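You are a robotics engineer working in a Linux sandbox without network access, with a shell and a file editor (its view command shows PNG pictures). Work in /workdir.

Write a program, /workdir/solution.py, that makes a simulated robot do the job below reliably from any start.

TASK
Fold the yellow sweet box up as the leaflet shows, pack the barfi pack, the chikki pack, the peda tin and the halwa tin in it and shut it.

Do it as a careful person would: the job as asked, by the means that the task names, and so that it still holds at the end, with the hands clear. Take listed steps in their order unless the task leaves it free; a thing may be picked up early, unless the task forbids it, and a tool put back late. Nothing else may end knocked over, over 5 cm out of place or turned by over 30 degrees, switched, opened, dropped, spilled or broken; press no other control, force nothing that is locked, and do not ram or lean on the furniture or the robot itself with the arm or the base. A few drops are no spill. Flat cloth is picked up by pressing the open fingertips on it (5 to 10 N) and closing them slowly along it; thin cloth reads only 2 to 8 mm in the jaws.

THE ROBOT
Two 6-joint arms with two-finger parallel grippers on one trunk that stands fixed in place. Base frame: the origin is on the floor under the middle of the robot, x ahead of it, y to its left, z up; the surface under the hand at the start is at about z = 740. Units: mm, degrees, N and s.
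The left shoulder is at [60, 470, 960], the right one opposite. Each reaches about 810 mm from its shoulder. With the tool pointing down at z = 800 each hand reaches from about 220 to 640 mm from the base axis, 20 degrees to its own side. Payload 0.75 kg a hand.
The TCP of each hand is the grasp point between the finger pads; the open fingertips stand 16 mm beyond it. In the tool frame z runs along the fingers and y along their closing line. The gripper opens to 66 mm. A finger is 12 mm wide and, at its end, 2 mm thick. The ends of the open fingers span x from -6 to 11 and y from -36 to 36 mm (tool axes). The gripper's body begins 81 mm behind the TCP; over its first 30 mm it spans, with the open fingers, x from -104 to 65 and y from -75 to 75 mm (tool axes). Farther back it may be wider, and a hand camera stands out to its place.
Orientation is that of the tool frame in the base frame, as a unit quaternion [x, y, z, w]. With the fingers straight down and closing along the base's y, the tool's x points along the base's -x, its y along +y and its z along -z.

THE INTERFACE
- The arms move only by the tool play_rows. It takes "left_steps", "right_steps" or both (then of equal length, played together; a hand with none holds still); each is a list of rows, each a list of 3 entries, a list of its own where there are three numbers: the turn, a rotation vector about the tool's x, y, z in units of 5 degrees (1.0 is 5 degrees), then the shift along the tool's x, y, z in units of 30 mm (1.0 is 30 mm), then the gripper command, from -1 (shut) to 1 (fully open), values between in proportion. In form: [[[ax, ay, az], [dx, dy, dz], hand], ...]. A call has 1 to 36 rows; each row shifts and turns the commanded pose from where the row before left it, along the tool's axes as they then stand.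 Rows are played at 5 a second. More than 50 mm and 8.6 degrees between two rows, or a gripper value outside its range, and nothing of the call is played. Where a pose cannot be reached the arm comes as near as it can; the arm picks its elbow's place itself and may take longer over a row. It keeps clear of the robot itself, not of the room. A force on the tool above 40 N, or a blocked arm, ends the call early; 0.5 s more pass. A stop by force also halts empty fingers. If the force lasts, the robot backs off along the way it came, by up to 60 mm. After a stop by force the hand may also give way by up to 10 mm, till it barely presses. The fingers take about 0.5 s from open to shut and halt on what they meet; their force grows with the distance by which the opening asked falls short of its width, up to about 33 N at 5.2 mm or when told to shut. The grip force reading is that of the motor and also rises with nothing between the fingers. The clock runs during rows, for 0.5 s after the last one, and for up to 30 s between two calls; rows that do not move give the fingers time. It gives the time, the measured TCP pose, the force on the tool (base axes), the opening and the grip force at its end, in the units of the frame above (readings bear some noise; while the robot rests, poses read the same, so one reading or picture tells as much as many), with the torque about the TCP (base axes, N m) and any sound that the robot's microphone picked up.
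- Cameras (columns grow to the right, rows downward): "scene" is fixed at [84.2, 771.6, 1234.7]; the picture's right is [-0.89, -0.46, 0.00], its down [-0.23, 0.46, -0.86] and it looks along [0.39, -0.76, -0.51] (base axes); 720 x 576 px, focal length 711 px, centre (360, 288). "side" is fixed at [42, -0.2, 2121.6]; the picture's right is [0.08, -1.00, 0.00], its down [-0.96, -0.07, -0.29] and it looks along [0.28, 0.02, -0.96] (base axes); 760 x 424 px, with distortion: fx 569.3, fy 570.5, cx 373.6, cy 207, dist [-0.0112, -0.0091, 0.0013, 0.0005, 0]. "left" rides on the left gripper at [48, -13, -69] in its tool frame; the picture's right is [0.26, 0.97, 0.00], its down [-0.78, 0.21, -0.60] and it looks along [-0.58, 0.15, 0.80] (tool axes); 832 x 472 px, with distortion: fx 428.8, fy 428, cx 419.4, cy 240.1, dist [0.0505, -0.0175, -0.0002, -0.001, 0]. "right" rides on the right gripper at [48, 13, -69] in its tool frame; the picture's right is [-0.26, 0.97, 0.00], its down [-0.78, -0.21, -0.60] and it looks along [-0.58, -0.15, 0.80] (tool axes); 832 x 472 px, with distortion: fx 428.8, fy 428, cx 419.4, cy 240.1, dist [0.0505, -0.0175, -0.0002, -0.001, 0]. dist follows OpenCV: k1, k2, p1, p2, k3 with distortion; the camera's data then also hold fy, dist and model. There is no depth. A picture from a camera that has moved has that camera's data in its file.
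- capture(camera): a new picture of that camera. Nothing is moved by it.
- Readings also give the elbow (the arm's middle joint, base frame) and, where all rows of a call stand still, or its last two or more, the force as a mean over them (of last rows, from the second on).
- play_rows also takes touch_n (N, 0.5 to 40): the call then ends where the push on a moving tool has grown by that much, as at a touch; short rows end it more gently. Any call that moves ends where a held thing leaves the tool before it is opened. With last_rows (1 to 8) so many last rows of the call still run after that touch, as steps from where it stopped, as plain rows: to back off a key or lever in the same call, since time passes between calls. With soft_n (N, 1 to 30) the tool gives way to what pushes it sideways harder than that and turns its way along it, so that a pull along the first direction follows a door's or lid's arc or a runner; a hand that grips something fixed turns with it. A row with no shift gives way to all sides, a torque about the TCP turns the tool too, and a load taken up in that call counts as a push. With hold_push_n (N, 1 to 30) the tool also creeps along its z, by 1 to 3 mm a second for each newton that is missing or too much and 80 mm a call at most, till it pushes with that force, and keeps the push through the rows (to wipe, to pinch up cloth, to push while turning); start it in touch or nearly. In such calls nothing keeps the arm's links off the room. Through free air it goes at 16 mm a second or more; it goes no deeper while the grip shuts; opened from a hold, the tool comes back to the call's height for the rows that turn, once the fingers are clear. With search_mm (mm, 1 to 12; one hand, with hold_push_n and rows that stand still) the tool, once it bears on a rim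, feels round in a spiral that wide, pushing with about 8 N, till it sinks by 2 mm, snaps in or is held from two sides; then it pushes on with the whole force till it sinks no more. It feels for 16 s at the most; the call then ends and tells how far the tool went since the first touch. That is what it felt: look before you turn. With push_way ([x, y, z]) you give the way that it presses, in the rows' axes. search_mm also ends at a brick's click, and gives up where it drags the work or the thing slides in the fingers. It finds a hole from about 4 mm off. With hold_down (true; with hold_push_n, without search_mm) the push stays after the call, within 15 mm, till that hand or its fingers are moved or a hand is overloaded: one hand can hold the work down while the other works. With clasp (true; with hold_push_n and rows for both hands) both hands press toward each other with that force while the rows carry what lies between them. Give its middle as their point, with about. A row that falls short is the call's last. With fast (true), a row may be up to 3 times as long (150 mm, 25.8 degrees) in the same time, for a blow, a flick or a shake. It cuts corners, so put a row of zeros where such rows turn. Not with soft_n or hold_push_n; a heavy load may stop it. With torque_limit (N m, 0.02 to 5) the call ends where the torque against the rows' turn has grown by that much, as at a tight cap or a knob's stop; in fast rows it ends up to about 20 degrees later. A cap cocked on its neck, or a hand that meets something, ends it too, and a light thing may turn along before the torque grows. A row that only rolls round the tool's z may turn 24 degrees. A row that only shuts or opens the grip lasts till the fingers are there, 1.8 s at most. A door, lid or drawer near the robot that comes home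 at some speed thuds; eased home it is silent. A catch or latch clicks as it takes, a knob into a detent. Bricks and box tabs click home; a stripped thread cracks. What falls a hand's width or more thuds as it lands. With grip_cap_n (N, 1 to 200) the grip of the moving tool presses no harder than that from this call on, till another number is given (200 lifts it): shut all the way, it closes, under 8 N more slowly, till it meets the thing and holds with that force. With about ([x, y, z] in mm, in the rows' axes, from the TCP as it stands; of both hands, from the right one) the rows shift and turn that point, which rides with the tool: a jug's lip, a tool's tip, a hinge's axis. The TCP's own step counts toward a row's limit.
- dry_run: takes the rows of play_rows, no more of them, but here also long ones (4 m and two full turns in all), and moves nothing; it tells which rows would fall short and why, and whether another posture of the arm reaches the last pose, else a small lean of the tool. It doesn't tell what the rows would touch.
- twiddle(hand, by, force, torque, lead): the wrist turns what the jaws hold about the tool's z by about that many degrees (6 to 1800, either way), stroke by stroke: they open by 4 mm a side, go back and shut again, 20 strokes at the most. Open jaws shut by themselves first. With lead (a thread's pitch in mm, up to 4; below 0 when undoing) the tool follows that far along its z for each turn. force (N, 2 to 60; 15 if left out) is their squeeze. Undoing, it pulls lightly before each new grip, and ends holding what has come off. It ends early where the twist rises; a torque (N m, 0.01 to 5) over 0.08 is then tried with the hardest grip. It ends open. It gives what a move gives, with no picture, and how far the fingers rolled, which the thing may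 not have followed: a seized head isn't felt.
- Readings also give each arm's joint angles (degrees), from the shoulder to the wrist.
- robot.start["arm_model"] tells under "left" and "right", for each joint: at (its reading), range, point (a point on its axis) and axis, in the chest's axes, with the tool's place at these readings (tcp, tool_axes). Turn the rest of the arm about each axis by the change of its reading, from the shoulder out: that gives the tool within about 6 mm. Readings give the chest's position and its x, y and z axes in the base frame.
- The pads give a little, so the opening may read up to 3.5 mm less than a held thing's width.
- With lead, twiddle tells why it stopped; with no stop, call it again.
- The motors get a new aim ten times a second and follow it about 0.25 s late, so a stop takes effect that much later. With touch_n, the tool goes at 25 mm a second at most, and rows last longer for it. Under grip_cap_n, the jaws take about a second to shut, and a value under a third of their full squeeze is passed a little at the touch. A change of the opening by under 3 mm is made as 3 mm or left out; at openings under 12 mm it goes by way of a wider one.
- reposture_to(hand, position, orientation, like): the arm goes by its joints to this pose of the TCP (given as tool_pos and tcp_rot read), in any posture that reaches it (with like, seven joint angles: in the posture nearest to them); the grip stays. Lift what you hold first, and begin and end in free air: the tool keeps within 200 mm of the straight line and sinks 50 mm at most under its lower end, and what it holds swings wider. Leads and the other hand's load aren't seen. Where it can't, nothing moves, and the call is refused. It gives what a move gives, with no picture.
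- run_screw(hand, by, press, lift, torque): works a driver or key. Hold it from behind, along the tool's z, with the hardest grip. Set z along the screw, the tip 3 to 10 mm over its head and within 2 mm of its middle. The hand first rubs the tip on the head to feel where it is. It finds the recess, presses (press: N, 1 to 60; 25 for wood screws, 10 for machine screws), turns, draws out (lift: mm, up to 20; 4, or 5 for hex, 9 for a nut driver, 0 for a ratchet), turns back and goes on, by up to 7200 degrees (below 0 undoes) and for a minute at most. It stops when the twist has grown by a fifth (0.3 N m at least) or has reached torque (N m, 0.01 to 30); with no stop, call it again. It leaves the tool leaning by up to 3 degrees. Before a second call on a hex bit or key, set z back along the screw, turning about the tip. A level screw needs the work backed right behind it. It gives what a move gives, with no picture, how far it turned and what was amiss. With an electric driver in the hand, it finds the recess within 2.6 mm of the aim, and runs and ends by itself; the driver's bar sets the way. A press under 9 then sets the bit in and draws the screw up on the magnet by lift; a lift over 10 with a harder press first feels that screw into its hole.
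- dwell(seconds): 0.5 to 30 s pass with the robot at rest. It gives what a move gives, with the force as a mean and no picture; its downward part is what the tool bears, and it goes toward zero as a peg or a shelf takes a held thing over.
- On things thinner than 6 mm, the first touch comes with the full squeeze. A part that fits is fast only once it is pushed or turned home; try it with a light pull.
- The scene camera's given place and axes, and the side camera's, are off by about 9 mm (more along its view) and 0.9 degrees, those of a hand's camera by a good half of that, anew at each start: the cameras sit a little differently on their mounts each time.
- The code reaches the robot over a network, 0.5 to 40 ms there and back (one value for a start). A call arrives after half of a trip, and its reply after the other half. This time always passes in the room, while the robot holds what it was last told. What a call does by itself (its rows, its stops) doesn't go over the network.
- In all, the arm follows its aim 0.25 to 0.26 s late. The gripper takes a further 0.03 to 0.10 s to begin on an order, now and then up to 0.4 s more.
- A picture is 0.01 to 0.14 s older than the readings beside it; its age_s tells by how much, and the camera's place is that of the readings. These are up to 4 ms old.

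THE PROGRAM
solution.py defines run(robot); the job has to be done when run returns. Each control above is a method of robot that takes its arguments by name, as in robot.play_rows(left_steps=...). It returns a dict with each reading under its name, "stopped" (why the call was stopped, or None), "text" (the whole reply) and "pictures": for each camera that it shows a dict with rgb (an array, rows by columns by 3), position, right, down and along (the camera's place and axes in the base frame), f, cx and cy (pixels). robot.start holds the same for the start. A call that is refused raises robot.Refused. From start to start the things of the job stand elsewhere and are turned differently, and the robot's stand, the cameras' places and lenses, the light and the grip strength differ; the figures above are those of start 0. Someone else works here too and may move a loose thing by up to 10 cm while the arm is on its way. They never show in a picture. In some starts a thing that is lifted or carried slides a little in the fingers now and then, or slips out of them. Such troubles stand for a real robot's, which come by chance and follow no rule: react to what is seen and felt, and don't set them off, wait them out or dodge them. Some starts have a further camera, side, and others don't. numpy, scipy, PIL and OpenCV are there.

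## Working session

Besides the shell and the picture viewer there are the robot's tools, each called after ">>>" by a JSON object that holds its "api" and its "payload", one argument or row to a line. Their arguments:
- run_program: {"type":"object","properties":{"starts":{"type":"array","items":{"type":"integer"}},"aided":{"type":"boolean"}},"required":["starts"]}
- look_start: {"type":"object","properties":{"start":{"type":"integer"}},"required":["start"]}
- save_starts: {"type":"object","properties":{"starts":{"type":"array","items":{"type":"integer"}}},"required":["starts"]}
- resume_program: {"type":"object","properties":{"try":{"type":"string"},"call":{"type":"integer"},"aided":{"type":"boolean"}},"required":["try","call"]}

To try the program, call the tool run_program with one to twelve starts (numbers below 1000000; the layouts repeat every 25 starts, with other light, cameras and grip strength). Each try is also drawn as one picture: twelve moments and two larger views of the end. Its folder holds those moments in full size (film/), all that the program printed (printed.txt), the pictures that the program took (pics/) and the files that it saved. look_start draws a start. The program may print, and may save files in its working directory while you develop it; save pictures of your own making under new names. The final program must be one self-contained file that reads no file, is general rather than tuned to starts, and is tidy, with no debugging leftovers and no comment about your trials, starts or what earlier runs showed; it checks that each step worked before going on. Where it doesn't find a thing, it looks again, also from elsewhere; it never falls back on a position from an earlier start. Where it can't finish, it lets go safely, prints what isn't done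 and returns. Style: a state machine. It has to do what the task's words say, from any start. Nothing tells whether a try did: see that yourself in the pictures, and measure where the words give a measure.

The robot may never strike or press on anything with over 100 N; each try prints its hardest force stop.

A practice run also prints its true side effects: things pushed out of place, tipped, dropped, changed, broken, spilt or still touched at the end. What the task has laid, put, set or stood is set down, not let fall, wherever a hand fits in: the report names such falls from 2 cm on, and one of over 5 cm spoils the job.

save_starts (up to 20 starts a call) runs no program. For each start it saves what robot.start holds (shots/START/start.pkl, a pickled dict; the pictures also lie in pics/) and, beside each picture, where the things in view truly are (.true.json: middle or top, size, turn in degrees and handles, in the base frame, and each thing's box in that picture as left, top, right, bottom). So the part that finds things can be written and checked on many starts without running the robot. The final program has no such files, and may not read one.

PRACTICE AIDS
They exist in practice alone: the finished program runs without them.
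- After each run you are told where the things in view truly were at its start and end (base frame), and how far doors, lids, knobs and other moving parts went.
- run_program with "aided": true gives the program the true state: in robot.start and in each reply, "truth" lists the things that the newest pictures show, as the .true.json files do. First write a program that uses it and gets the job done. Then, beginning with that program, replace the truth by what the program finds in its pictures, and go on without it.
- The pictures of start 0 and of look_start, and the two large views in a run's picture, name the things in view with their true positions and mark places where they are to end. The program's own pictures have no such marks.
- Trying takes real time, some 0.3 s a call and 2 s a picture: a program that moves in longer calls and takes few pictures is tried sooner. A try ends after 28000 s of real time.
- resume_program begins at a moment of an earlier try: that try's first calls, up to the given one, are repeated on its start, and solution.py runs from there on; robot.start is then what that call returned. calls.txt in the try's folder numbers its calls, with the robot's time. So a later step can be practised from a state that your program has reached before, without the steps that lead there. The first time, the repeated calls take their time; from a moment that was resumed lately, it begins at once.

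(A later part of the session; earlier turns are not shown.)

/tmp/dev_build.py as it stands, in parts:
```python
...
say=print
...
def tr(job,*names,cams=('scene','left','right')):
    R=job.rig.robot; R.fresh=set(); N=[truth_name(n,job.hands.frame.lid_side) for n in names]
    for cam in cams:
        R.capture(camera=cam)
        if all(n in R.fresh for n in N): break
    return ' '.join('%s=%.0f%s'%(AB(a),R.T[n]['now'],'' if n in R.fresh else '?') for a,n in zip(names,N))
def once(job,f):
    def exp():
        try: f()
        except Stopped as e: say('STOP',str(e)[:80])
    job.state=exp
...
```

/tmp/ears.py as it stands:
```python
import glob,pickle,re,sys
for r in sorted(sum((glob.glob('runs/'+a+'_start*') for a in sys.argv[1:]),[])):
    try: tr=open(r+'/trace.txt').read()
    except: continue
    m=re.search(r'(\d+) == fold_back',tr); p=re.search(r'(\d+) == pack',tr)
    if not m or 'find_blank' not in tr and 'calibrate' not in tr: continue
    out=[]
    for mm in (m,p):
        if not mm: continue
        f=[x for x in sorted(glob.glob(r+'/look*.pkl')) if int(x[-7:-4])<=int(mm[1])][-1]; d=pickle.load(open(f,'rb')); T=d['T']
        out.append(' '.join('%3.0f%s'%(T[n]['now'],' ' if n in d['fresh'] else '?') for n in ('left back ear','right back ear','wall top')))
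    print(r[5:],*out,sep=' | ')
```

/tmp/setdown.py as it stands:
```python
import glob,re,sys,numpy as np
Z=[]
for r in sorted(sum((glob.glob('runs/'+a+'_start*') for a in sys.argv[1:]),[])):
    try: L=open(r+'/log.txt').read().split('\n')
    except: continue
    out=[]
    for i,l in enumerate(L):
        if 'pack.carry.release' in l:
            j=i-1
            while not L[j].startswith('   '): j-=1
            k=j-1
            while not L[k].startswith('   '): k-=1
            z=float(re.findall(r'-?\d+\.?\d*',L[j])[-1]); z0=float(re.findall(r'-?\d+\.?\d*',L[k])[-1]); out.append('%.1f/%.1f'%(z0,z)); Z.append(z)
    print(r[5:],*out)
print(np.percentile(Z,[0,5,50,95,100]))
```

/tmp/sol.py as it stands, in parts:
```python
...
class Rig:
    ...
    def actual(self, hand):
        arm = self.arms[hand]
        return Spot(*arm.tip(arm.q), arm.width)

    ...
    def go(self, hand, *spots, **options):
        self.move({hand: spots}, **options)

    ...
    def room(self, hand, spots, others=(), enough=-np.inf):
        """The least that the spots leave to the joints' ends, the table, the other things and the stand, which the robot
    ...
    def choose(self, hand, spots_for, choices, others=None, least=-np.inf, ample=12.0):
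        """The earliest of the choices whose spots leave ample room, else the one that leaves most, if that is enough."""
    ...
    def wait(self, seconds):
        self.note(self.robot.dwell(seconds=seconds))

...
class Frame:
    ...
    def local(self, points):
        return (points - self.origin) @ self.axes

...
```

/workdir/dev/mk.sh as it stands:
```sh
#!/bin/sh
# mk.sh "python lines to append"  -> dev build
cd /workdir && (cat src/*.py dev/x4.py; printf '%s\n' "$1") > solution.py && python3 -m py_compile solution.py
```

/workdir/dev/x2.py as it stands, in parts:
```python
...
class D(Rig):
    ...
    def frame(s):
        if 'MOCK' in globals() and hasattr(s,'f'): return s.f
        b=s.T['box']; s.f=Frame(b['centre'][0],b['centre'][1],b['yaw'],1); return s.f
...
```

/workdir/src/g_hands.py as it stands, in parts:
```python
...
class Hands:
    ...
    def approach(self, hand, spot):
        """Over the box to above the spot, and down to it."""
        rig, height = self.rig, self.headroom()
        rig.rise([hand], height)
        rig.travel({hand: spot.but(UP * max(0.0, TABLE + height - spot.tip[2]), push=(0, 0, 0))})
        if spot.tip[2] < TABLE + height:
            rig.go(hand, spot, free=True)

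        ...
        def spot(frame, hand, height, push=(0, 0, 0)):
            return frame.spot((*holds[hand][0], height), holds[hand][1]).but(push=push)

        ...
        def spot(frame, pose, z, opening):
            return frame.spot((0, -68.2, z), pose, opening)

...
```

>>> {"api": "run_program", "payload": {
  "starts": [217,221,113,105,109],
  "aided": true
}}

```text
start 217: the program ran to its end; ended at 1653 s after 664 calls; force stops 0; side effects: none; picture: runs/163_start217/film.png
truly, at the start (base frame, mm): yellow sweet box middle [434.0, 8.0, 741.0], turned -151.0 degrees; barfi pack middle [412.0, -322.0, 751.0], turned -109.0 degrees; yellow sweet box inside top [435.0, 7.0, 743.0], turned -151.0 degrees; chikki pack middle [653.0, -400.0, 750.0], turned -80.0 degrees; peda tin middle [543.0, 407.0, 751.0], turned -70.0 degrees; halwa tin middle [585.0, 283.0, 751.0], turned -109.0 degrees; yellow sweet box right back ear middle [388.0, -129.0, 741.0], turned to 0.0 degrees (shut 90.0, open 0.0); yellow sweet box right lid wing middle [444.0, -207.0, 741.0], turned to 0.0 degrees (shut 90.0, open 0.0); yellow sweet box right side middle [340.0, -44.0, 741.0], turned to -0.0 degrees (shut 90.0, open 0.0); yellow sweet box lid middle [526.0, -157.0, 741.0], turned to 0.0 degrees (shut 90.0, open 0.0); yellow sweet box back wall middle [481.0, -77.0, 741.0], turned to -0.0 degrees (shut 90.0, open 0.0); yellow sweet box inner wall middle [358.0, 143.0, 741.0], turned to 0.0 degrees (shut 90.0, open 0.0); yellow sweet box lid flap middle [569.0, -233.0, 741.0], turned to 0.0 degrees (shut 90.0, open 0.0); yellow sweet box wall top middle [372.0, 118.0, 741.0], turned to -0.0 degrees (shut 90.0, open 0.0); yellow sweet box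 front wall middle [386.0, 93.0, 741.0], turned to -0.0 degrees (shut 90.0, open 0.0); yellow sweet box right front ear middle [293.0, 41.0, 741.0], turned to -0.0 degrees (shut 90.0, open 0.0)
truly, at the end (base frame, mm): yellow sweet box middle [371.0, -5.0, 741.0], turned 179.0 degrees; barfi pack middle [404.0, 9.0, 754.0], turned 178.0 degrees; yellow sweet box inside top [371.0, -7.0, 743.0], turned 179.0 degrees; chikki pack middle [329.0, 11.0, 753.0], turned -2.0 degrees; peda tin middle [405.0, -45.0, 754.0], turned -72.0 degrees; halwa tin middle [340.0, -44.0, 754.0], turned -110.0 degrees; yellow sweet box back wall middle [370.0, -78.0, 767.0], turned to 87.7 degrees (shut 90.0, open 0.0); yellow sweet box wall top middle [373.0, 64.0, 793.0], turned to 89.7 degrees (shut 90.0, open 0.0); yellow sweet box left back ear middle [423.0, -74.0, 767.0], turned to 90.0 degrees (shut 90.0, open 0.0); yellow sweet box front wall middle [373.0, 67.0, 767.0], turned to 89.4 degrees (shut 90.0, open 0.0); yellow sweet box inner wall middle [372.0, 60.0, 767.0], turned to 89.5 degrees (shut 90.0, open 0.0); yellow sweet box left front ear middle [425.0, 62.0, 767.0], turned to 89.6 degrees (shut 90.0, open 0.0); yellow sweet box right front ear middle [320.0, 65.0, 767.0], turned to 89.6 degrees (shut 90.0, open 0.0); yellow sweet box lid flap middle [372.0, 55.0, 768.0], turned to 86.1 degrees (shut 90.0, open 0.0); yellow sweet box lid middle [371.0, -12.0, 791.0], turned to 93.7 degrees (shut 90.0, open 0.0); yellow sweet box left lid wing middle [447.0, -11.0, 772.0], turned to 94.2 degrees (shut 90.0, open 0.0)
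truly, parts that move: yellow sweet box right back ear turns from 90 (shut) to 0 (open) degrees: 0 at the start, -71 to 170.1 on the way, 90.2 at the end; yellow sweet box right lid wing turns from 90 (shut) to 0 (open) degrees: 0 at the start, 0 to 164.3 on the way, 91.7 at the end; yellow sweet box right side turns from 90 (shut) to 0 (open) degrees: -0 at the start, -0 to 158.6 on the way, 89.3 at the end; yellow sweet box lid turns from 90 (shut) to 0 (open) degrees: 0 at the start, -1.3 to 93.7 on the way, 93.7 at the end; yellow sweet box back wall turns from 90 (shut) to 0 (open) degrees: -0 at the start, -0.5 to 90.5 on the way, 87.7 at the end; yellow sweet box inner wall turns from 90 (shut) to 0 (open) degrees: 0 at the start, 0 to 128.2 on the way, 89.5 at the end; yellow sweet box lid flap turns from 90 (shut) to 0 (open) degrees: 0 at the start, -0.1 to 110 on the way, 86.1 at the end; yellow sweet box wall top turns from 90 (shut) to 0 (open) degrees: -0 at the start, -0 to 91.3 on the way, 89.7 at the end
280 fold_ear >> stopped in row 23 (left hand): the held thing left the tool; the commanded pose is n
352 seat >> stopped in row 3 (left hand): the held thing left the tool; the commanded pose is now th
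DONE 664 t=1653 {'bring the box to its place of work': 6, 'prise up the far side': 2, 'fold the far

start 221: the program ran to its end; ended at 1545 s after 609 calls; force stops 0; side effects: none; picture: runs/163_start221/film.png
truly, at the start (base frame, mm): yellow sweet box middle [370.0, -77.0, 741.0], turned 7.0 degrees; barfi pack middle [404.0, -307.0, 751.0], turned 23.0 degrees; yellow sweet box inside top [369.0, -75.0, 743.0], turned 7.0 degrees; chikki pack middle [509.0, -328.0, 750.0], turned 89.0 degrees; peda tin middle [336.0, 309.0, 751.0], turned 85.0 degrees; halwa tin middle [435.0, 345.0, 751.0], turned 28.0 degrees; yellow sweet box front wall middle [382.0, -173.0, 741.0], turned to -0.0 degrees (shut 90.0, open 0.0); yellow sweet box wall top middle [385.0, -202.0, 741.0], turned to -0.0 degrees (shut 90.0, open 0.0); yellow sweet box inner wall middle [389.0, -230.0, 741.0], turned to -0.0 degrees (shut 90.0, open 0.0); yellow sweet box left front ear middle [275.0, -186.0, 741.0], turned to -0.0 degrees (shut 90.0, open 0.0); yellow sweet box right front ear middle [488.0, -160.0, 741.0], turned to -0.0 degrees (shut 90.0, open 0.0); yellow sweet box lid middle [346.0, 111.0, 741.0], turned to -0.0 degrees (shut 90.0, open 0.0); yellow sweet box left side middle [263.0, -90.0, 741.0], turned to -0.0 degrees (shut 90.0, open 0.0); yellow sweet box lid flap middle [336.0, 198.0, 741.0], turned to 0.0 degrees (shut 90.0, open 0.0); yellow sweet box right side middle [476.0, -63.0, 741.0], turned to -0.0 degrees (shut 90.0, open 0.0); yellow sweet box left lid wing middle [251.0, 103.0, 741.0], turned to 0.0 degrees (shut 90.0, open 0.0)
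truly, at the end (base frame, mm): yellow sweet box middle [370.0, 4.0, 741.0], turned 0.0 degrees; barfi pack middle [405.0, -11.0, 754.0], turned -1.0 degrees; yellow sweet box inside top [370.0, 6.0, 743.0], turned 0.0 degrees; peda tin middle [409.0, 37.0, 754.0], turned 86.0 degrees; halwa tin middle [342.0, 44.0, 754.0], turned 29.0 degrees; yellow sweet box back wall middle [370.0, 77.0, 767.0], turned to 87.7 degrees (shut 90.0, open 0.0); yellow sweet box wall top middle [369.0, -64.0, 793.0], turned to 88.1 degrees (shut 90.0, open 0.0); yellow sweet box right back ear middle [423.0, 72.0, 767.0], turned to 90.6 degrees (shut 90.0, open 0.0); yellow sweet box left back ear middle [317.0, 72.0, 767.0], turned to 90.6 degrees (shut 90.0, open 0.0); yellow sweet box front wall middle [369.0, -68.0, 767.0], turned to 89.4 degrees (shut 90.0, open 0.0); yellow sweet box inner wall middle [369.0, -60.0, 768.0], turned to 91.3 degrees (shut 90.0, open 0.0); yellow sweet box right front ear middle [422.0, -64.0, 767.0], turned to 89.6 degrees (shut 90.0, open 0.0); yellow sweet box left front ear middle [317.0, -64.0, 767.0], turned to 89.6 degrees (shut 90.0, open 0.0); yellow sweet box lid flap middle [369.0, -56.0, 770.0], turned to 86.8 degrees (shut 90.0, open 0.0); yellow sweet box lid middle [370.0, 11.0, 792.0], turned to 92.8 degrees (shut 90.0, open 0.0); yellow sweet box right lid wing middle [446.0, 8.0, 773.0], turned to 92.9 degrees (shut 90.0, open 0.0)
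truly, parts that move: yellow sweet box front wall turns from 90 (shut) to 0 (open) degrees: -0 at the start, -0.2 to 90.6 on the way, 89.4 at the end; yellow sweet box wall top turns from 90 (shut) to 0 (open) degrees: -0 at the start, -0 to 91.1 on the way, 88.1 at the end; yellow sweet box inner wall turns from 90 (shut) to 0 (open) degrees: -0 at the start, -0 to 133.7 on the way, 91.3 at the end; yellow sweet box left front ear turns from 90 (shut) to 0 (open) degrees: -0 at the start, -68.7 to 172 on the way, 89.6 at the end; yellow sweet box right front ear turns from 90 (shut) to 0 (open) degrees: -0 at the start, -29.6 to 172 on the way, 89.6 at the end; yellow sweet box lid turns from 90 (shut) to 0 (open) degrees: -0 at the start, -0.8 to 92.9 on the way, 92.8 at the end; yellow sweet box left side turns from 90 (shut) to 0 (open) degrees: -0 at the start, -0 to 157.9 on the way, 89.3 at the end; yellow sweet box lid flap turns from 90 (shut) to 0 (open) degrees: 0 at the start, -0.2 to 109.7 on the way, 86.8 at the end
241 fold_ear >> stopped in row 23 (left hand): the held thing left the tool; the commanded pose is n
DONE 609 t=1545 {'bring the box to its place of work': 3, 'prise up the inner': 2, 'prise up the far

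start 113: the program ran to its end; ended at 1540 s after 607 calls; force stops 0; side effects: none; picture: runs/163_start113/film.png
truly, at the start (base frame, mm): yellow sweet box middle [408.0, 91.0, 741.0], turned -165.0 degrees; barfi pack middle [348.0, -486.0, 751.0], turned 25.0 degrees; yellow sweet box inside top [408.0, 90.0, 743.0], turned -165.0 degrees; chikki pack middle [358.0, -345.0, 750.0], turned 7.0 degrees; peda tin middle [390.0, 305.0, 751.0], turned -169.0 degrees; halwa tin middle [698.0, 348.0, 751.0], turned 164.0 degrees; yellow sweet box right lid wing middle [364.0, -119.0, 741.0], turned to 0.0 degrees (shut 90.0, open 0.0); yellow sweet box right back ear middle [329.0, -30.0, 741.0], turned to 0.0 degrees (shut 90.0, open 0.0); yellow sweet box right side middle [304.0, 64.0, 741.0], turned to -0.0 degrees (shut 90.0, open 0.0); yellow sweet box right front ear middle [279.0, 158.0, 741.0], turned to -0.0 degrees (shut 90.0, open 0.0); yellow sweet box front wall middle [382.0, 185.0, 741.0], turned to -0.0 degrees (shut 90.0, open 0.0); yellow sweet box wall top middle [375.0, 213.0, 741.0], turned to -0.0 degrees (shut 90.0, open 0.0); yellow sweet box lid middle [456.0, -91.0, 741.0], turned to 0.0 degrees (shut 90.0, open 0.0); yellow sweet box inner wall middle [368.0, 241.0, 741.0], turned to -0.0 degrees (shut 90.0, open 0.0); yellow sweet box lid flap middle [479.0, -176.0, 741.0], turned to 0.0 degrees (shut 90.0, open 0.0); yellow sweet box back wall middle [433.0, -3.0, 741.0], turned to -0.0 degrees (shut 90.0, open 0.0)
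truly, at the end (base frame, mm): yellow sweet box middle [375.0, -7.0, 741.0], turned -180.0 degrees; barfi pack middle [412.0, 9.0, 754.0], turned 0.0 degrees; yellow sweet box inside top [375.0, -9.0, 743.0], turned -180.0 degrees; chikki pack middle [340.0, 8.0, 753.0], turned 0.0 degrees; peda tin middle [412.0, -49.0, 754.0], turned -169.0 degrees; halwa tin middle [348.0, -49.0, 754.0], turned 104.0 degrees; yellow sweet box wall top middle [375.0, 61.0, 792.0], turned to 91.8 degrees (shut 90.0, open 0.0); yellow sweet box back wall middle [375.0, -80.0, 767.0], turned to 87.6 degrees (shut 90.0, open 0.0); yellow sweet box left back ear middle [428.0, -76.0, 767.0], turned to 89.4 degrees (shut 90.0, open 0.0); yellow sweet box right back ear middle [322.0, -76.0, 767.0], turned to 89.4 degrees (shut 90.0, open 0.0); yellow sweet box front wall middle [375.0, 65.0, 767.0], turned to 89.4 degrees (shut 90.0, open 0.0); yellow sweet box left front ear middle [427.0, 61.0, 767.0], turned to 89.6 degrees (shut 90.0, open 0.0); yellow sweet box inner wall middle [375.0, 58.0, 767.0], turned to 87.4 degrees (shut 90.0, open 0.0); yellow sweet box right front ear middle [322.0, 61.0, 767.0], turned to 89.6 degrees (shut 90.0, open 0.0); yellow sweet box lid flap middle [375.0, 53.0, 768.0], turned to 85.9 degrees (shut 90.0, open 0.0); yellow sweet box lid middle [375.0, -14.0, 791.0], turned to 93.9 degrees (shut 90.0, open 0.0)
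truly, parts that move: yellow sweet box right lid wing turns from 90 (shut) to 0 (open) degrees: 0 at the start, 0 to 162.5 on the way, 95.3 at the end; yellow sweet box right back ear turns from 90 (shut) to 0 (open) degrees: 0 at the start, -66.6 to 172 on the way, 89.4 at the end; yellow sweet box right side turns from 90 (shut) to 0 (open) degrees: -0 at the start, -0 to 157.2 on the way, 89.5 at the end; yellow sweet box right front ear turns from 90 (shut) to 0 (open) degrees: -0 at the start, -66.6 to 169.9 on the way, 89.6 at the end; yellow sweet box front wall turns from 90 (shut) to 0 (open) degrees: -0 at the start, -0.2 to 90.6 on the way, 89.4 at the end; yellow sweet box wall top turns from 90 (shut) to 0 (open) degrees: -0 at the start, -0 to 94 on the way, 91.8 at the end; yellow sweet box lid turns from 90 (shut) to 0 (open) degrees: 0 at the start, -1.3 to 93.9 on the way, 93.9 at the end; yellow sweet box inner wall turns from 90 (shut) to 0 (open) degrees: -0 at the start, -0 to 134.2 on the way, 87.4 at the end
298 seat >> stopped in row 3 (left hand): the held thing left the tool; the commanded pose is now th
DONE 607 t=1540 {'bring the box to its place of work': 4, 'prise up the far side': 2, 'fold the far

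start 105: the program ran to its end; ended at 1542 s after 625 calls; force stops 0; side effects: none; picture: runs/163_start105/film.png
truly, at the start (base frame, mm): yellow sweet box middle [418.0, 35.0, 741.0], turned -30.0 degrees; barfi pack middle [331.0, -399.0, 751.0], turned -109.0 degrees; yellow sweet box inside top [418.0, 36.0, 743.0], turned -30.0 degrees; chikki pack middle [494.0, -307.0, 750.0], turned 118.0 degrees; peda tin middle [520.0, 355.0, 751.0], turned -73.0 degrees; halwa tin middle [342.0, 288.0, 751.0], turned -138.0 degrees; yellow sweet box inner wall middle [340.0, -99.0, 741.0], turned to -0.0 degrees (shut 90.0, open 0.0); yellow sweet box wall top middle [354.0, -75.0, 741.0], turned to -0.0 degrees (shut 90.0, open 0.0); yellow sweet box front wall middle [369.0, -50.0, 741.0], turned to -0.0 degrees (shut 90.0, open 0.0); yellow sweet box left side middle [325.0, 88.0, 741.0], turned to -0.0 degrees (shut 90.0, open 0.0); yellow sweet box left back ear middle [373.0, 172.0, 741.0], turned to 0.0 degrees (shut 90.0, open 0.0); yellow sweet box right front ear middle [461.0, -103.0, 741.0], turned to -0.0 degrees (shut 90.0, open 0.0); yellow sweet box left front ear middle [276.0, 4.0, 741.0], turned to -0.0 degrees (shut 90.0, open 0.0); yellow sweet box back wall middle [466.0, 119.0, 741.0], turned to -0.0 degrees (shut 90.0, open 0.0); yellow sweet box left lid wing middle [431.0, 249.0, 741.0], turned to 0.0 degrees (shut 90.0, open 0.0); yellow sweet box right side middle [510.0, -19.0, 741.0], turned to -0.0 degrees (shut 90.0, open 0.0)
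truly, at the end (base frame, mm): yellow sweet box middle [381.0, 4.0, 741.0], turned 0.0 degrees; barfi pack middle [418.0, -12.0, 754.0], turned -180.0 degrees; yellow sweet box inside top [381.0, 6.0, 743.0], turned 0.0 degrees; chikki pack middle [346.0, -13.0, 753.0], turned -179.0 degrees; halwa tin middle [350.0, 44.0, 754.0], turned -139.0 degrees; yellow sweet box wall top middle [381.0, -64.0, 793.0], turned to 80.0 degrees (shut 90.0, open 0.0); yellow sweet box back wall middle [381.0, 77.0, 767.0], turned to 87.5 degrees (shut 90.0, open 0.0); yellow sweet box front wall middle [381.0, -67.0, 767.0], turned to 89.6 degrees (shut 90.0, open 0.0); yellow sweet box right back ear middle [434.0, 73.0, 767.0], turned to 89.4 degrees (shut 90.0, open 0.0); yellow sweet box left back ear middle [327.0, 73.0, 767.0], turned to 89.4 degrees (shut 90.0, open 0.0); yellow sweet box inner wall middle [381.0, -61.0, 768.0], turned to 100.3 degrees (shut 90.0, open 0.0); yellow sweet box lid flap middle [381.0, -56.0, 773.0], turned to 86.6 degrees (shut 90.0, open 0.0); yellow sweet box left front ear middle [329.0, -64.0, 767.0], turned to 89.6 degrees (shut 90.0, open 0.0); yellow sweet box lid middle [381.0, 12.0, 793.0], turned to 91.8 degrees (shut 90.0, open 0.0); yellow sweet box right lid wing middle [457.0, 9.0, 774.0], turned to 93.1 degrees (shut 90.0, open 0.0); yellow sweet box left lid wing middle [305.0, 8.0, 774.0], turned to 94.1 degrees (shut 90.0, open 0.0)
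truly, parts that move: yellow sweet box inner wall turns from 90 (shut) to 0 (open) degrees: -0 at the start, -0 to 133.3 on the way, 100.3 at the end; yellow sweet box wall top turns from 90 (shut) to 0 (open) degrees: -0 at the start, -0 to 80.1 on the way, 80 at the end; yellow sweet box front wall turns from 90 (shut) to 0 (open) degrees: -0 at the start, -0.2 to 90.6 on the way, 89.6 at the end; yellow sweet box left side turns from 90 (shut) to 0 (open) degrees: -0 at the start, -0 to 155.7 on the way, 88.7 at the end; yellow sweet box left back ear turns from 90 (shut) to 0 (open) degrees: 0 at the start, -61.7 to 172 on the way, 89.4 at the end; yellow sweet box right front ear turns from 90 (shut) to 0 (open) degrees: -0 at the start, -41.4 to 172 on the way, 89.6 at the end; yellow sweet box left front ear turns from 90 (shut) to 0 (open) degrees: -0 at the start, -61.7 to 172 on the way, 89.6 at the end; yellow sweet box back wall turns from 90 (shut) to 0 (open) degrees: -0 at the start, -0.8 to 90.5 on the way, 87.5 at the end
303 seat >> stopped in row 3 (right hand): the held thing left the tool; the commanded pose is now t
306 seat >> heard: click, click | stopped in row 3 (right hand): the held thing left the tool; the c
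DONE 625 t=1542 {'bring the box to its place of work': 5, 'prise up the inner': 2, 'prise up the far

start 109: the program ran to its end; ended at 1488 s after 584 calls; force stops 0; side effects: none; picture: runs/163_start109/film.png
truly, at the start (base frame, mm): yellow sweet box middle [457.0, -111.0, 741.0], turned -10.0 degrees; barfi pack middle [644.0, -427.0, 751.0], turned 45.0 degrees; yellow sweet box inside top [457.0, -110.0, 743.0], turned -10.0 degrees; chikki pack middle [443.0, -365.0, 750.0], turned -69.0 degrees; peda tin middle [435.0, 243.0, 751.0], turned 167.0 degrees; halwa tin middle [590.0, 332.0, 751.0], turned -38.0 degrees; yellow sweet box left lid wing middle [396.0, 95.0, 741.0], turned to 0.0 degrees (shut 90.0, open 0.0); yellow sweet box lid flap middle [505.0, 161.0, 741.0], turned to 0.0 degrees (shut 90.0, open 0.0); yellow sweet box lid middle [490.0, 75.0, 741.0], turned to -0.0 degrees (shut 90.0, open 0.0); yellow sweet box left back ear middle [369.0, 3.0, 741.0], turned to 0.0 degrees (shut 90.0, open 0.0); yellow sweet box back wall middle [474.0, -16.0, 741.0], turned to -0.0 degrees (shut 90.0, open 0.0); yellow sweet box right lid wing middle [585.0, 61.0, 741.0], turned to 0.0 degrees (shut 90.0, open 0.0); yellow sweet box left front ear middle [335.0, -189.0, 741.0], turned to -0.0 degrees (shut 90.0, open 0.0); yellow sweet box wall top middle [435.0, -236.0, 741.0], turned to -0.0 degrees (shut 90.0, open 0.0); yellow sweet box front wall middle [440.0, -207.0, 741.0], turned to -0.0 degrees (shut 90.0, open 0.0); yellow sweet box inner wall middle [430.0, -264.0, 741.0], turned to -0.0 degrees (shut 90.0, open 0.0)
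truly, at the end (base frame, mm): yellow sweet box middle [369.0, 11.0, 741.0], turned 1.0 degrees; barfi pack middle [402.0, -3.0, 754.0], turned 0.0 degrees; yellow sweet box inside top [369.0, 13.0, 743.0], turned 1.0 degrees; chikki pack middle [331.0, -7.0, 753.0], turned 1.0 degrees; peda tin middle [400.0, 53.0, 754.0], turned 169.0 degrees; halwa tin middle [339.0, 52.0, 754.0], turned -37.0 degrees; yellow sweet box back wall middle [368.0, 84.0, 767.0], turned to 87.5 degrees (shut 90.0, open 0.0); yellow sweet box wall top middle [370.0, -57.0, 792.0], turned to 92.3 degrees (shut 90.0, open 0.0); yellow sweet box right back ear middle [421.0, 80.0, 767.0], turned to 89.4 degrees (shut 90.0, open 0.0); yellow sweet box left back ear middle [315.0, 79.0, 767.0], turned to 89.4 degrees (shut 90.0, open 0.0); yellow sweet box front wall middle [370.0, -61.0, 767.0], turned to 89.4 degrees (shut 90.0, open 0.0); yellow sweet box right front ear middle [423.0, -56.0, 767.0], turned to 89.6 degrees (shut 90.0, open 0.0); yellow sweet box inner wall middle [370.0, -54.0, 767.0], turned to 86.9 degrees (shut 90.0, open 0.0); yellow sweet box lid flap middle [370.0, -49.0, 772.0], turned to 87.5 degrees (shut 90.0, open 0.0); yellow sweet box left front ear middle [318.0, -58.0, 767.0], turned to 89.6 degrees (shut 90.0, open 0.0); yellow sweet box lid middle [369.0, 18.0, 793.0], turned to 92.1 degrees (shut 90.0, open 0.0)
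truly, parts that move: yellow sweet box left lid wing turns from 90 (shut) to 0 (open) degrees: 0 at the start, 0 to 157.2 on the way, 93.3 at the end; yellow sweet box lid flap turns from 90 (shut) to 0 (open) degrees: 0 at the start, 0 to 110 on the way, 87.5 at the end; yellow sweet box lid turns from 90 (shut) to 0 (open) degrees: -0 at the start, -1 to 92.2 on the way, 92.1 at the end; yellow sweet box left back ear turns from 90 (shut) to 0 (open) degrees: 0 at the start, -69.9 to 166.3 on the way, 89.4 at the end; yellow sweet box back wall turns from 90 (shut) to 0 (open) degrees: -0 at the start, -0.9 to 90.5 on the way, 87.5 at the end; yellow sweet box right lid wing turns from 90 (shut) to 0 (open) degrees: 0 at the start, 0 to 167.6 on the way, 93.1 at the end; yellow sweet box left front ear turns from 90 (shut) to 0 (open) degrees: -0 at the start, -70 to 172 on the way, 89.6 at the end; yellow sweet box wall top turns from 90 (shut) to 0 (open) degrees: -0 at the start, -0 to 93.7 on the way, 92.3 at the end
296 seat >> stopped in row 3 (right hand): the held thing left the tool; the commanded pose is now t
DONE 584 t=1488 {'bring the box to its place of work': 4, 'prise up the far side': 2, 'fold the far
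```

```bash
cd /workdir; python3 /tmp/ears.py 163; python3 /tmp/setdown.py 163; grep -v '!call' runs/163_start105/trace.txt | cut -c1-170 | sed -n '/== fold_ears/,$p' | grep -v 'peer\|above'; for s in 217 221 113 109; do grep ' look ' runs/163_start$s/trace.txt | tail -1 | cut -c1-150; done; sed -n '/^29[0-9] /,/^32[5-9] /p' runs/163_start105/log.txt | paste - - | cut -c1-140 | head -40
```

```text
163_start105 |  94   94   79  |  94   94   76 
163_start109 |  90   94   92  |  90   93   92 
163_start113 |  94   93   92  |  94   93   92 
163_start217 |  92   93   90  |  92   93   90 
163_start221 |  99   94   90  |  99   94   88 
163_start105 1.6/0.8 2.3/-0.3 2.7/-0.6 5.8/2.3
163_start109 3.6/-0.1 1.9/-1.1 2.1/1.1 -0.7/1.6
163_start113 5.8/0.9 4.3/0.1 1.4/-0.2 -3.7/0.7
163_start217 1.7/-0.0 2.8/-0.4 -1.9/-1.1 0.0/-1.3
163_start221 -1.2/-0.9 -0.5/-0.7 0.1/0.9 -0.3/0.5
[-1.3   -1.11  -0.05   1.635  2.3  ]
224 == fold_ears t=543
240 look 0.93 [391 -22 -6] e-0.2,-0.1,-0.2 ffe=86(89)
255 look 0.90 [392 -19 -4] e-0.5,0.2,-0.0 ffe=99(88) ns=88(87) nfe=96(89)
271 look 0.90 [393 -20 -5] e-0.8,0.2,0.5 ffe=88(88) nfe=98(89) nbe=70(94)
288 look 0.91 [391 -22 -2] e-0.6,-0.0,0.1 ffe=97(88) fbe=82(94) nfe=105(89) nbe=73(94)
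288 == roll_front t=719
303 seat >> stopped in row 3 (right hand): the held thing left the tool; the commanded pose is now the measured one
306 seat >> heard: click, click | stopped in row 3 (right hand): the held thing left the tool; the commanded pose is now the measured one
321 look 0.99 [369 -21 -4] e-0.2,1.0,-0.2 fr=89(90) to=71(79) in=69(100) ffe=84(90) nfe=85(90) nbe=89(94)
321 == fold_back t=790
331 look 0.98 [400 -64 0] e-0.1,0.2,0.2 to=90(77) in=90(102) ffe=90(90) fbe=90(94) nfe=90(90) nbe=86(94)
345 look 0.98 [400 -64 0] e0.0,0.4,0.2 nbe=79(94)
359 look 0.98 [401 -63 0] e-0.4,0.2,0.2 fl=28(27) nbe=87(94)
381 look 0.98 [399 -64 0] e0.1,0.5,0.2 ba=3(4) fl=60(59) nbe=66(94)
381 == fold_wings t=934
395 look 0.99 [399 -64 0] e-0.4,1.2,0.2 nbe=85(94) nw=26(28)
409 look 0.99 [397 -65 1] e-0.7,1.1,0.5 fw=25(27) nbe=73(94)
440 look 0.98 [399 -67 3] e0.5,0.2,0.4 fw=84(84) nbe=75(94) nw=94(94)
459 look 0.99 [399 -68 4] e-0.1,1.2,0.6 ba=7(6) fw=94(93)
459 == raise_lid t=1141
469 look 0.98 [374 15 0] e-0.3,0.3,0.1 nbe=82(94)
489 look 0.98 [374 15 0] e-0.1,0.6,0.3 ba=28(28) nbe=74(94)
489 == pack t=1221
510 look 0.98 [374 14 0] e-0.2,0.4,0.3 fbe=88(94)
534 look 0.98 [374 15 0] e-0.1,0.6,0.3
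560 look 0.98 [374 14 0] e0.4,0.5,0.3
587 look 0.97 [374 14 0] e-0.2,0.2,0.1 fbe=74(91)
590 == shut t=1458
620 look 0.97 [381 5 0] e0.0,0.5,0.3 to=90(80) ba=87(88) li=122(92) fl=91(87) fs=92(89) fbe=86(89) ns=92(89) nbe=85(89)
620 == finish t=1534
624 look 0.99 [381 5 0] e-0.2,0.6,0.2 to=54(80) in=118(100) nfe=111(90)
DONE 625 t=1542 {'bring the box to its place of work': 5, 'prise up the inner': 2, 'prise up the far side': 2, 'prise up the flap': 2, 'fold the far wing': 2}
663 look 0.96 [369 -7 -1] e-2.1,-1.9,-0.2 to=99(90) ffe=86(90) fbe=86(90) nfe=86(90)
608 look 0.99 [375 9 0] e5.1,5.2,0.3 to=63(88) in=102(91)
606 look 0.99 [372 -5 0] e-2.6,2.1,0.2 to=99(92) ffe=86(90) fbe=86(89) nfe=86(90) nbe=95(89)
583 look 0.99 [370 11 1] e0.8,-0.3,-0.2 to=105(92) in=83(87)
290 play roll.hold.approach l F[-4  2  3] w0 g17 r F[ 5  1 -2] w66 g0	      l e[ 2.6 -0.5  4.1]
291 play roll_front.roll.hold l F[ 2  1 23] w0 g17 r F[ 4  1 -3] w66 g0	      l e[ 1.8  1.  -0.3]
292 play roll.approach.travel l F[ 2 -4 20] w0 g17 r F[-4 -2  2] w0 g17	      r e[-1.3 -1.2 -1.9]
293 play roll_front.roll.approach l F[ 4 -3 20] w0 g17 r F[-4 -3  3] w0 g17	      r e[-1.1  0.5 -0.3]
294 play roll_front.roll l F[ 4 -3 19] w0 g17 r F[-5 -3  4] w45 g1	295 play roll_front.roll l F[ 4 -2 19] w0 g17 r F[1 4 7] w35 g1
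      r e[-1.2  3.5  2.6]	296 play roll_front.roll l F[ 4 -3 19] w0 g17 r F[5 8 0] w23 g7
      r e[-2.2  8.1  6.6]	297 play roll_front.roll l F[ 2 -2 20] w0 g17 r F[-9 -9  8] w10 g21
      r e[-2.7  2.1  4.8]	298 play roll_front.seat.rise l F[ 3 -4 -3] w0 g18 r F[-7 -6  7] w8 g18
      l e[ 0.1 -0.3 -0.9]	299 play roll_front.seat.travel l F[-5  8  1] w0 g17 r F[-7 -6  5] w8 g17
      l e[-1.5 -0.1 -2.7]	300 play roll_front.seat l F[-3  6  2] w0 g18 r F[2 2 0] w11 g7
      r e[-0.7 -3.1 -1.8]	301 play roll_front.seat l F[-5 12  1] w0 g17 r F[3 2 0] w11 g6
      l e[ 0.2 -0.1 -2.4]	302 play roll_front.seat l F[ 1 -4  8] w0 g17 r F[2 2 0] w11 g6
      l e[ 0.9 -0.1 -3.3]	303 play roll_front.seat l F[ 2 -4  2] w0 g17 r F[-1  0  1] w11 g3
304 play roll_front.seat l F[ 5 -9  5] w0 g18 r F[0 0 0] w10 g3	      l e[ 0.5  1.7 -2.5]
305 dwel roll_front.seat.wait l F[ 6 -9  6] w0 g17 r F[-2  0  0] w10 g2	306 play roll_front.seat l F[ 2 -4  3] w0 g17 r F[2 2 0] w10 g1
307 play roll_front.seat l F[0 4 4] w0 g16 r F[ 2  2 -1] w10 g2	      l e[ -6.7  13.9 -25.7]
308 dwel roll_front.seat.wait l F[0 3 5] w0 g17 r F[1 3 0] w10 g2	309 play <module>.roll_front.seat l F[ 4 -6  7] w0 g18 r F[-8 -8  2] w20 g
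      r e[ 1.3  0.1 -1.4] l e[-14.4  23.7 -48.2]	310 dwel roll_front.seat.wait l F[ 3 -4  8] w0 g17 r F[-6 -7  2] w20 g0
311 play roll_front.seat l F[ 0 -1 -5] w0 g18 r F[-6 -6  2] w20 g0	      l e[ 0.1  2.3 -5.6]
312 play roll_front.seat l F[ 4 -9 -4] w0 g17 r F[-6 -7  2] w20 g0	      l e[-1.3  1.3 -6.9]
313 play roll_front.seat l F[ 4 -8 -4] w0 g17 r F[ 1  1 -5] w60 g0	      r e[-1.  -1.3 -4.5]
314 play look.part.rise l F[ 0  0 -6] w0 g18 r F[ 2  0 -4] w60 g0	      l e[-3.   3.5 -7.7] r e[-1.3 -0.1 -3.9]
315 play roll_front.look.part l F[ 3 -5 -4] w0 g17 r F[ 8  8 -2] w60 g0	      l e[-0.5  0.5 -4.1] r e[-1.4  0.2 -1.7]
316 play roll_front.look.travel l F[ 7  0 -3] w66 g0 r F[ 6  2 -3] w66 g0	      r e[-1.5  0.4 -0.7] l e[ 0.1 -0.6  0.6]
317 repo roll_front.look.travel l F[ 6 -1 -3] w66 g0 r F[-1  0 -3] w66 g0	318 repo roll_front.look.travel l F[ 4  0 -2] w66 g0 r F[ 0  0 -3]
319 capt roll_front.look.take {'camera': 'left'}	320 capt roll_front.look.take {'camera': 'right'}
321 capt roll_front.look.take {'camera': 'scene'}	322 play slide.approach.travel l F[2 0 0] w66 g0 r F[-6 -8  0] w40 g0
      r e[ 4.7  0.2 -0.9]	323 play settled.slide.approach l F[ 2  1 -1] w66 g0 r F[0 1 3] w40 g0
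      r e[ 1.  -1.7  0.8]	324 play fold_back.settled.slide l F[ 1 -1 -1] w66 g0 r F[-2 -3  2] w9 g15
      r e[-0.5 -1.7 -3.1]	325 play fold_back.settled.slide l F[1 0 0] w66 g0 r F[ 5  5 -4] w9 g15
```

```bash
cd /workdir; ls runs/163_start105/st3*.pkl; grep -B1 -A8 press_wall runs/163_start105/log.txt | cut -c1-120 | grep -A1 press_wall | grep -v '^--' | head -24; cat > /tmp/p2.py <<'E'
STRICT=0
def prepare(job):
    def f():
        h=job.hands; rig=job.rig
        say('start',tr(job,'top','inner','near side','far side'))
        for x,y,F in ((0,-68,22),(0,-66,22),(0,-64,22),(-45,-65,22),(45,-65,22),(0,-65,30)):
            sp=lambda z,force=0: h.frame.spot((x,y,z),(0,-12,180),0,(0,0,-force))
            h.approach(h.front,sp(68))
            rig.go(h.front,sp(58),sp(56,3),sp(55,F),step=5); rig.wait(1)
            a=tr(job,'top','inner','near side','far side',cams=(h.front,'scene')); tip=h.frame.local(rig.actual(h.front).tip).round(1); fz=rig.reply[h.front+'_wrist_force']
            rig.go(h.front,sp(57),sp(76)); rig.wait(2)
            say(x,y,F,tip,fz,a,'->',tr(job,'top','inner','near side','far side',cams=(h.front,'scene')))
    once(job,f)
E
sh dev/mk.sh "RESUME='163_start105:331'
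$(cat /tmp/p2.py)"
```

```text
runs/163_start105/st321.pkl
runs/163_start105/st331.pkl
runs/163_start105/st345.pkl
runs/163_start105/st359.pkl
runs/163_start105/st381.pkl
runs/163_start105/st395.pkl
371 play press_wall.approach.rise l F[ 1 -1 -5] w50 g0 r F[ 1  0 -4] w0 g18
      r e[ 0.1  0.5 -4. ]
372 play press_wall.approach.travel l F[ 1 -1 -4] w50 g0 r F[ 7  7 -4] w0 g17
      r e[ 0.3 -0.  -2.4]
373 play fold_back.press_wall.approach l F[ 1 -1 -4] w50 g0 r F[0 0 2] w0 g17
      r e[-0.4 -0.2 -1.5]
374 play fold_back.press_wall l F[ 1 -1 -4] w50 g0 r F[ 2  0 29] w0 g18
      r e[-1.1 -0.7 -1.2]
375 dwel fold_back.press_wall.wait l F[ 2 -1 -4] w50 g0 r F[ 1  1 29] w0 g17
376 play fold_back.press_wall l F[ 1 -1 -4] w50 g0 r F[ 1  0 -5] w0 g17
      r e[-2.3 -0.7 -1.8]
479 play press_wall.approach.rise l F[ 5 -3 -2] w40 g0 r F[ 1  2 -6] w0 g18
      r e[-1.1 -1.8 -4. ]
480 play press_wall.approach.travel l F[ 4 -3 -2] w40 g0 r F[ 7  9 -2] w0 g18
      r e[ 4.   1.3 -1.4]
481 play raise_lid.press_wall.approach l F[ 4 -3 -2] w40 g0 r F[0 2 3] w0 g17
      r e[1.4 0.5 1.3]
482 play raise_lid.press_wall l F[ 4 -3 -2] w40 g0 r F[-1 -1 27] w0 g17
      r e[ 0.1 -0.  -0.9]
483 dwel raise_lid.press_wall.wait l F[ 3 -2 -1] w40 g0 r F[-1 -1 28] w0 g17
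484 play raise_lid.press_wall l F[ 4 -3  0] w40 g0 r F[ 1  1 -5] w0 g17
      r e[-1.7 -1.3 -2.4]
```

>>> {"api": "resume_program", "payload": {
  "try": "163_start105",
  "call": 331,
  "aided": true
}}

```text
start 105: the program ran to its end; ended at 881 s after 54 calls; force stops 0; side effects: none; picture: runs/164_start105/film.png
truly, at the start (base frame, mm): yellow sweet box middle [418.0, 35.0, 741.0], turned -30.0 degrees; barfi pack middle [331.0, -399.0, 751.0], turned -109.0 degrees; yellow sweet box inside top [418.0, 36.0, 743.0], turned -30.0 degrees; chikki pack middle [494.0, -307.0, 750.0], turned 118.0 degrees; peda tin middle [520.0, 355.0, 751.0], turned -73.0 degrees; halwa tin middle [342.0, 288.0, 751.0], turned -138.0 degrees; yellow sweet box inner wall middle [340.0, -99.0, 741.0], turned to -0.0 degrees (shut 90.0, open 0.0); yellow sweet box wall top middle [354.0, -75.0, 741.0], turned to -0.0 degrees (shut 90.0, open 0.0); yellow sweet box front wall middle [369.0, -50.0, 741.0], turned to -0.0 degrees (shut 90.0, open 0.0); yellow sweet box left side middle [325.0, 88.0, 741.0], turned to -0.0 degrees (shut 90.0, open 0.0); yellow sweet box left back ear middle [373.0, 172.0, 741.0], turned to 0.0 degrees (shut 90.0, open 0.0); yellow sweet box right front ear middle [461.0, -103.0, 741.0], turned to -0.0 degrees (shut 90.0, open 0.0); yellow sweet box left front ear middle [276.0, 4.0, 741.0], turned to -0.0 degrees (shut 90.0, open 0.0); yellow sweet box back wall middle [466.0, 119.0, 741.0], turned to -0.0 degrees (shut 90.0, open 0.0); yellow sweet box left lid wing middle [431.0, 249.0, 741.0], turned to 0.0 degrees (shut 90.0, open 0.0); yellow sweet box right side middle [510.0, -19.0, 741.0], turned to -0.0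 degrees (shut 90.0, open 0.0)
truly, at the end (base frame, mm): yellow sweet box middle [397.0, -69.0, 742.0], turned 0.0 degrees; barfi pack middle [331.0, -399.0, 751.0], turned -109.0 degrees; yellow sweet box inside top [397.0, -67.0, 743.0], turned 0.0 degrees; chikki pack middle [494.0, -307.0, 750.0], turned 118.0 degrees; peda tin middle [520.0, 355.0, 751.0], turned -73.0 degrees; halwa tin middle [410.0, 356.0, 751.0], turned -138.0 degrees; yellow sweet box wall top middle [398.0, -138.0, 792.0], turned to 91.7 degrees (shut 90.0, open 0.0); yellow sweet box inner wall middle [398.0, -134.0, 767.0], turned to 87.5 degrees (shut 90.0, open 0.0); yellow sweet box front wall middle [398.0, -141.0, 767.0], turned to 89.4 degrees (shut 90.0, open 0.0); yellow sweet box right front ear middle [450.0, -137.0, 767.0], turned to 89.6 degrees (shut 90.0, open 0.0); yellow sweet box left front ear middle [345.0, -138.0, 767.0], turned to 89.6 degrees (shut 90.0, open 0.0); yellow sweet box right side middle [479.0, -69.0, 767.0], turned to 89.5 degrees (shut 90.0, open 0.0); yellow sweet box left side middle [316.0, -69.0, 767.0], turned to 89.5 degrees (shut 90.0, open 0.0); yellow sweet box right back ear middle [451.0, -3.0, 767.0], turned to 93.9 degrees (shut 90.0, open 0.0); yellow sweet box left back ear middle [344.0, -3.0, 767.0], turned to 93.6 degrees (shut 90.0, open 0.0); yellow sweet box back wall middle [397.0, 28.0, 742.0], turned to -0.2 degrees (shut 90.0, open 0.0)
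truly, parts that move: yellow sweet box inner wall turns from 90 (shut) to 0 (open) degrees: -0 at the start, -0 to 133.3 on the way, 87.5 at the end; yellow sweet box wall top turns from 90 (shut) to 0 (open) degrees: -0 at the start, -0 to 92.8 on the way, 91.7 at the end; yellow sweet box front wall turns from 90 (shut) to 0 (open) degrees: -0 at the start, -0.2 to 90.6 on the way, 89.4 at the end; yellow sweet box left side turns from 90 (shut) to 0 (open) degrees: -0 at the start, -0 to 155.7 on the way, 89.5 at the end; yellow sweet box left back ear turns from 90 (shut) to 0 (open) degrees: 0 at the start, -61.7 to 172 on the way, 93.6 at the end; yellow sweet box right front ear turns from 90 (shut) to 0 (open) degrees: -0 at the start, -41.4 to 172 on the way, 89.6 at the end; yellow sweet box left front ear turns from 90 (shut) to 0 (open) degrees: -0 at the start, -61.7 to 172 on the way, 89.6 at the end; yellow sweet box back wall turns from 90 (shut) to 0 (open) degrees: -0 at the start, -0.9 to 0.3 on the way, -0.2 at the end
start to=77 in=102 ns=89 fs=89
0 -68 22 [ -0.6 -70.3  52.9] [4.3, 3.5, 31.1] to=77 in=102 ns=89 fs=89 -> to=77 in=102 ns=89 fs=89
0 -66 22 [  0.5 -66.7  53.3] [2.5, 1.6, 29.8] to=77 in=102 ns=89 fs=89 -> to=77 in=102 ns=89 fs=89
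0 -64 22 [ -3.8 -65.4  51.4] [1.9, 2.3, 24.4] to=84 in=97 ns=89 fs=89 -> to=82 in=97 ns=89 fs=89
-45 -65 22 [-46.8 -66.8  53. ] [-0.7, -0.9, 25.4] to=85 in=95 ns=89 fs=89 -> to=84 in=95 ns=89 fs=89
45 -65 22 [ 44.5 -67.2  53. ] [-0.1, 1.0, 24.9] to=88 in=92 ns=89 fs=89 -> to=87 in=92 ns=89 fs=89
0 -65 30 [ -1.7 -67.4  50.1] [3.7, 2.8, 30.9] to=93 in=88 ns=90 fs=90 -> to=92 in=88 ns=90 fs=90
DONE 385 t=881 {'bring the box to its place of work': 4, 'prise up the inner': 2, 'prise up the far
```

```bash
cd /workdir; cat > /tmp/p2.py <<'E'
STRICT=0
def prepare(job):
    def f():
        h=job.hands; rig=job.rig
        say('start',tr(job,'top','inner','near side','far side'))
        for x,y,F in ((0,-66,18),(0,-66,24),(0,-66,28),(0,-70,24),(0,-62,24)):
            sp=lambda pose,z,force=0: h.frame.spot((x,y,z),pose,0,(0,0,-force))
            pose=rig.choose(h.front,lambda pose:[sp(pose,55),sp(pose,100)],[(lx,0,fa) for lx in (0,-10,10) for fa in (270,90)],[])
            h.approach(h.front,sp(pose,68))
            rig.go(h.front,sp(pose,58),sp(pose,56,3),sp(pose,55,F),step=5); rig.wait(1)
            a=tr(job,'top','inner',cams=(h.front,'scene')); tip=h.frame.local(rig.actual(h.front).tip).round(1); fz=rig.reply[h.front+'_wrist_force']
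            rig.go(h.front,sp(pose,57),sp(pose,76)); rig.wait(2)
            say(x,y,F,pose,round(rig.room(h.front,[sp(pose,55)])),tip,fz,a,'->',tr(job,'top','inner',cams=(h.front,'scene')))
    once(job,f)
E
sh dev/mk.sh "RESUME='163_start105:331'
$(cat /tmp/p2.py)"; sed -n '/^FINGER/,/^def distance_to_hand/p' src/*.py | head -40
```

```text
FINGER = np.array([(0, 6, 0, 2), (20, 12, 2, 11), (40, 18, 3.5, 21), (55, 25, 5, 26), (70, 30, 6, 29), (92, 24, 8, 29)], float)


def finger_points(opening, side, sections=FINGER):
    return np.array([(x * half, side * (opening / 2 + y), -back) for back, half, inner, outer in sections
                     for x in (-1, 1) for y in (inner, outer)])


def hand_points(opening):
    """Points spread over the hand's outside, in tool axes."""
    points = [finger_points(opening, -1), finger_points(opening, 1)]
    for low, high in HAND_BOXES:
        grid = [np.linspace(a, b, int((b - a) / 30) + 2) for a, b in zip(low, high)]
        points.append(np.stack(np.meshgrid(*grid), -1).reshape(-1, 3))
    return np.vstack(points)


def distance_to_hand(points, tip, tool, opening):
```

>>> {"api": "resume_program", "payload": {
  "try": "163_start105",
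  "call": 331,
  "aided": true
}}

```text
start 105: the program ran to its end; ended at 868 s after 45 calls; force stops 0; side effects: none; picture: runs/165_start105/film.png
truly, at the start (base frame, mm): yellow sweet box middle [418.0, 35.0, 741.0], turned -30.0 degrees; barfi pack middle [331.0, -399.0, 751.0], turned -109.0 degrees; yellow sweet box inside top [418.0, 36.0, 743.0], turned -30.0 degrees; chikki pack middle [494.0, -307.0, 750.0], turned 118.0 degrees; peda tin middle [520.0, 355.0, 751.0], turned -73.0 degrees; halwa tin middle [342.0, 288.0, 751.0], turned -138.0 degrees; yellow sweet box inner wall middle [340.0, -99.0, 741.0], turned to -0.0 degrees (shut 90.0, open 0.0); yellow sweet box wall top middle [354.0, -75.0, 741.0], turned to -0.0 degrees (shut 90.0, open 0.0); yellow sweet box front wall middle [369.0, -50.0, 741.0], turned to -0.0 degrees (shut 90.0, open 0.0); yellow sweet box left side middle [325.0, 88.0, 741.0], turned to -0.0 degrees (shut 90.0, open 0.0); yellow sweet box left back ear middle [373.0, 172.0, 741.0], turned to 0.0 degrees (shut 90.0, open 0.0); yellow sweet box right front ear middle [461.0, -103.0, 741.0], turned to -0.0 degrees (shut 90.0, open 0.0); yellow sweet box left front ear middle [276.0, 4.0, 741.0], turned to -0.0 degrees (shut 90.0, open 0.0); yellow sweet box back wall middle [466.0, 119.0, 741.0], turned to -0.0 degrees (shut 90.0, open 0.0); yellow sweet box left lid wing middle [431.0, 249.0, 741.0], turned to 0.0 degrees (shut 90.0, open 0.0); yellow sweet box right side middle [510.0, -19.0, 741.0], turned to -0.0 degrees (shut 90.0, open 0.0)
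truly, at the end (base frame, mm): yellow sweet box middle [399.0, -65.0, 742.0], turned 0.0 degrees; barfi pack middle [331.0, -399.0, 751.0], turned -109.0 degrees; yellow sweet box inside top [399.0, -64.0, 743.0], turned 0.0 degrees; chikki pack middle [494.0, -307.0, 750.0], turned 118.0 degrees; peda tin middle [520.0, 355.0, 751.0], turned -73.0 degrees; halwa tin middle [410.0, 356.0, 751.0], turned -138.0 degrees; yellow sweet box wall top middle [399.0, -134.0, 793.0], turned to 88.6 degrees (shut 90.0, open 0.0); yellow sweet box inner wall middle [399.0, -130.0, 768.0], turned to 90.6 degrees (shut 90.0, open 0.0); yellow sweet box front wall middle [399.0, -137.0, 767.0], turned to 89.4 degrees (shut 90.0, open 0.0); yellow sweet box left front ear middle [347.0, -134.0, 767.0], turned to 89.6 degrees (shut 90.0, open 0.0); yellow sweet box right side middle [481.0, -65.0, 767.0], turned to 89.2 degrees (shut 90.0, open 0.0); yellow sweet box left side middle [318.0, -65.0, 767.0], turned to 89.2 degrees (shut 90.0, open 0.0); yellow sweet box right back ear middle [453.0, 1.0, 767.0], turned to 93.9 degrees (shut 90.0, open 0.0); yellow sweet box left back ear middle [346.0, 1.0, 767.0], turned to 93.7 degrees (shut 90.0, open 0.0); yellow sweet box back wall middle [399.0, 32.0, 742.0], turned to -0.1 degrees (shut 90.0, open 0.0); yellow sweet box lid flap middle [399.0, 211.0, 742.0], turned to 0.2 degrees (shut 90.0, open 0.0)
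truly, parts that move: yellow sweet box inner wall turns from 90 (shut) to 0 (open) degrees: -0 at the start, -0 to 101.6 on the way, 90.6 at the end; yellow sweet box wall top turns from 90 (shut) to 0 (open) degrees: -0 at the start, -0 to 89.9 on the way, 88.6 at the end; yellow sweet box front wall turns from 90 (shut) to 0 (open) degrees: -0 at the start, -0 to 90.2 on the way, 89.4 at the end; yellow sweet box left side turns from 90 (shut) to 0 (open) degrees: -0 at the start, -0 to 89.2 on the way, 89.2 at the end; yellow sweet box left back ear turns from 90 (shut) to 0 (open) degrees: 0 at the start, 0 to 93.7 on the way, 93.7 at the end; yellow sweet box right front ear turns from 90 (shut) to 0 (open) degrees: -0 at the start, -0 to -0 on the way, -0 at the end; yellow sweet box left front ear turns from 90 (shut) to 0 (open) degrees: -0 at the start, -0 to 90.2 on the way, 89.6 at the end; yellow sweet box back wall turns from 90 (shut) to 0 (open) degrees: -0 at the start, -0.6 to -0 on the way, -0.1 at the end
start to=77 in=102 ns=89 fs=89
0 -66 18 (0, 0, 270) 58 [ -0.3 -67.   54.1] [-0.4, -0.4, 23.4] to=78 in=102 -> to=78 in=101
0 -66 24 (0, 0, 270) 58 [ -0.3 -66.5  52.7] [2.1, 0.9, 27.4] to=86 in=94 -> to=86 in=94
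0 -66 28 (0, 0, 270) 58 [ -1.8 -66.9  52.7] [-0.1, 0.0, 33.8] to=89 in=92 -> to=87 in=92
0 -70 24 (0, 0, 270) 58 [ -1.1 -71.6  53. ] [2.9, 2.4, 29.3] to=87 in=92 -> to=87 in=92
0 -62 24 (0, 0, 270) 57 [ -2.  -62.8  52.9] [4.4, 3.1, 30.6] to=90 in=91 -> to=89 in=91
DONE 376 t=868 {'bring the box to its place of work': 4, 'prise up the inner': 2, 'prise up the far
```

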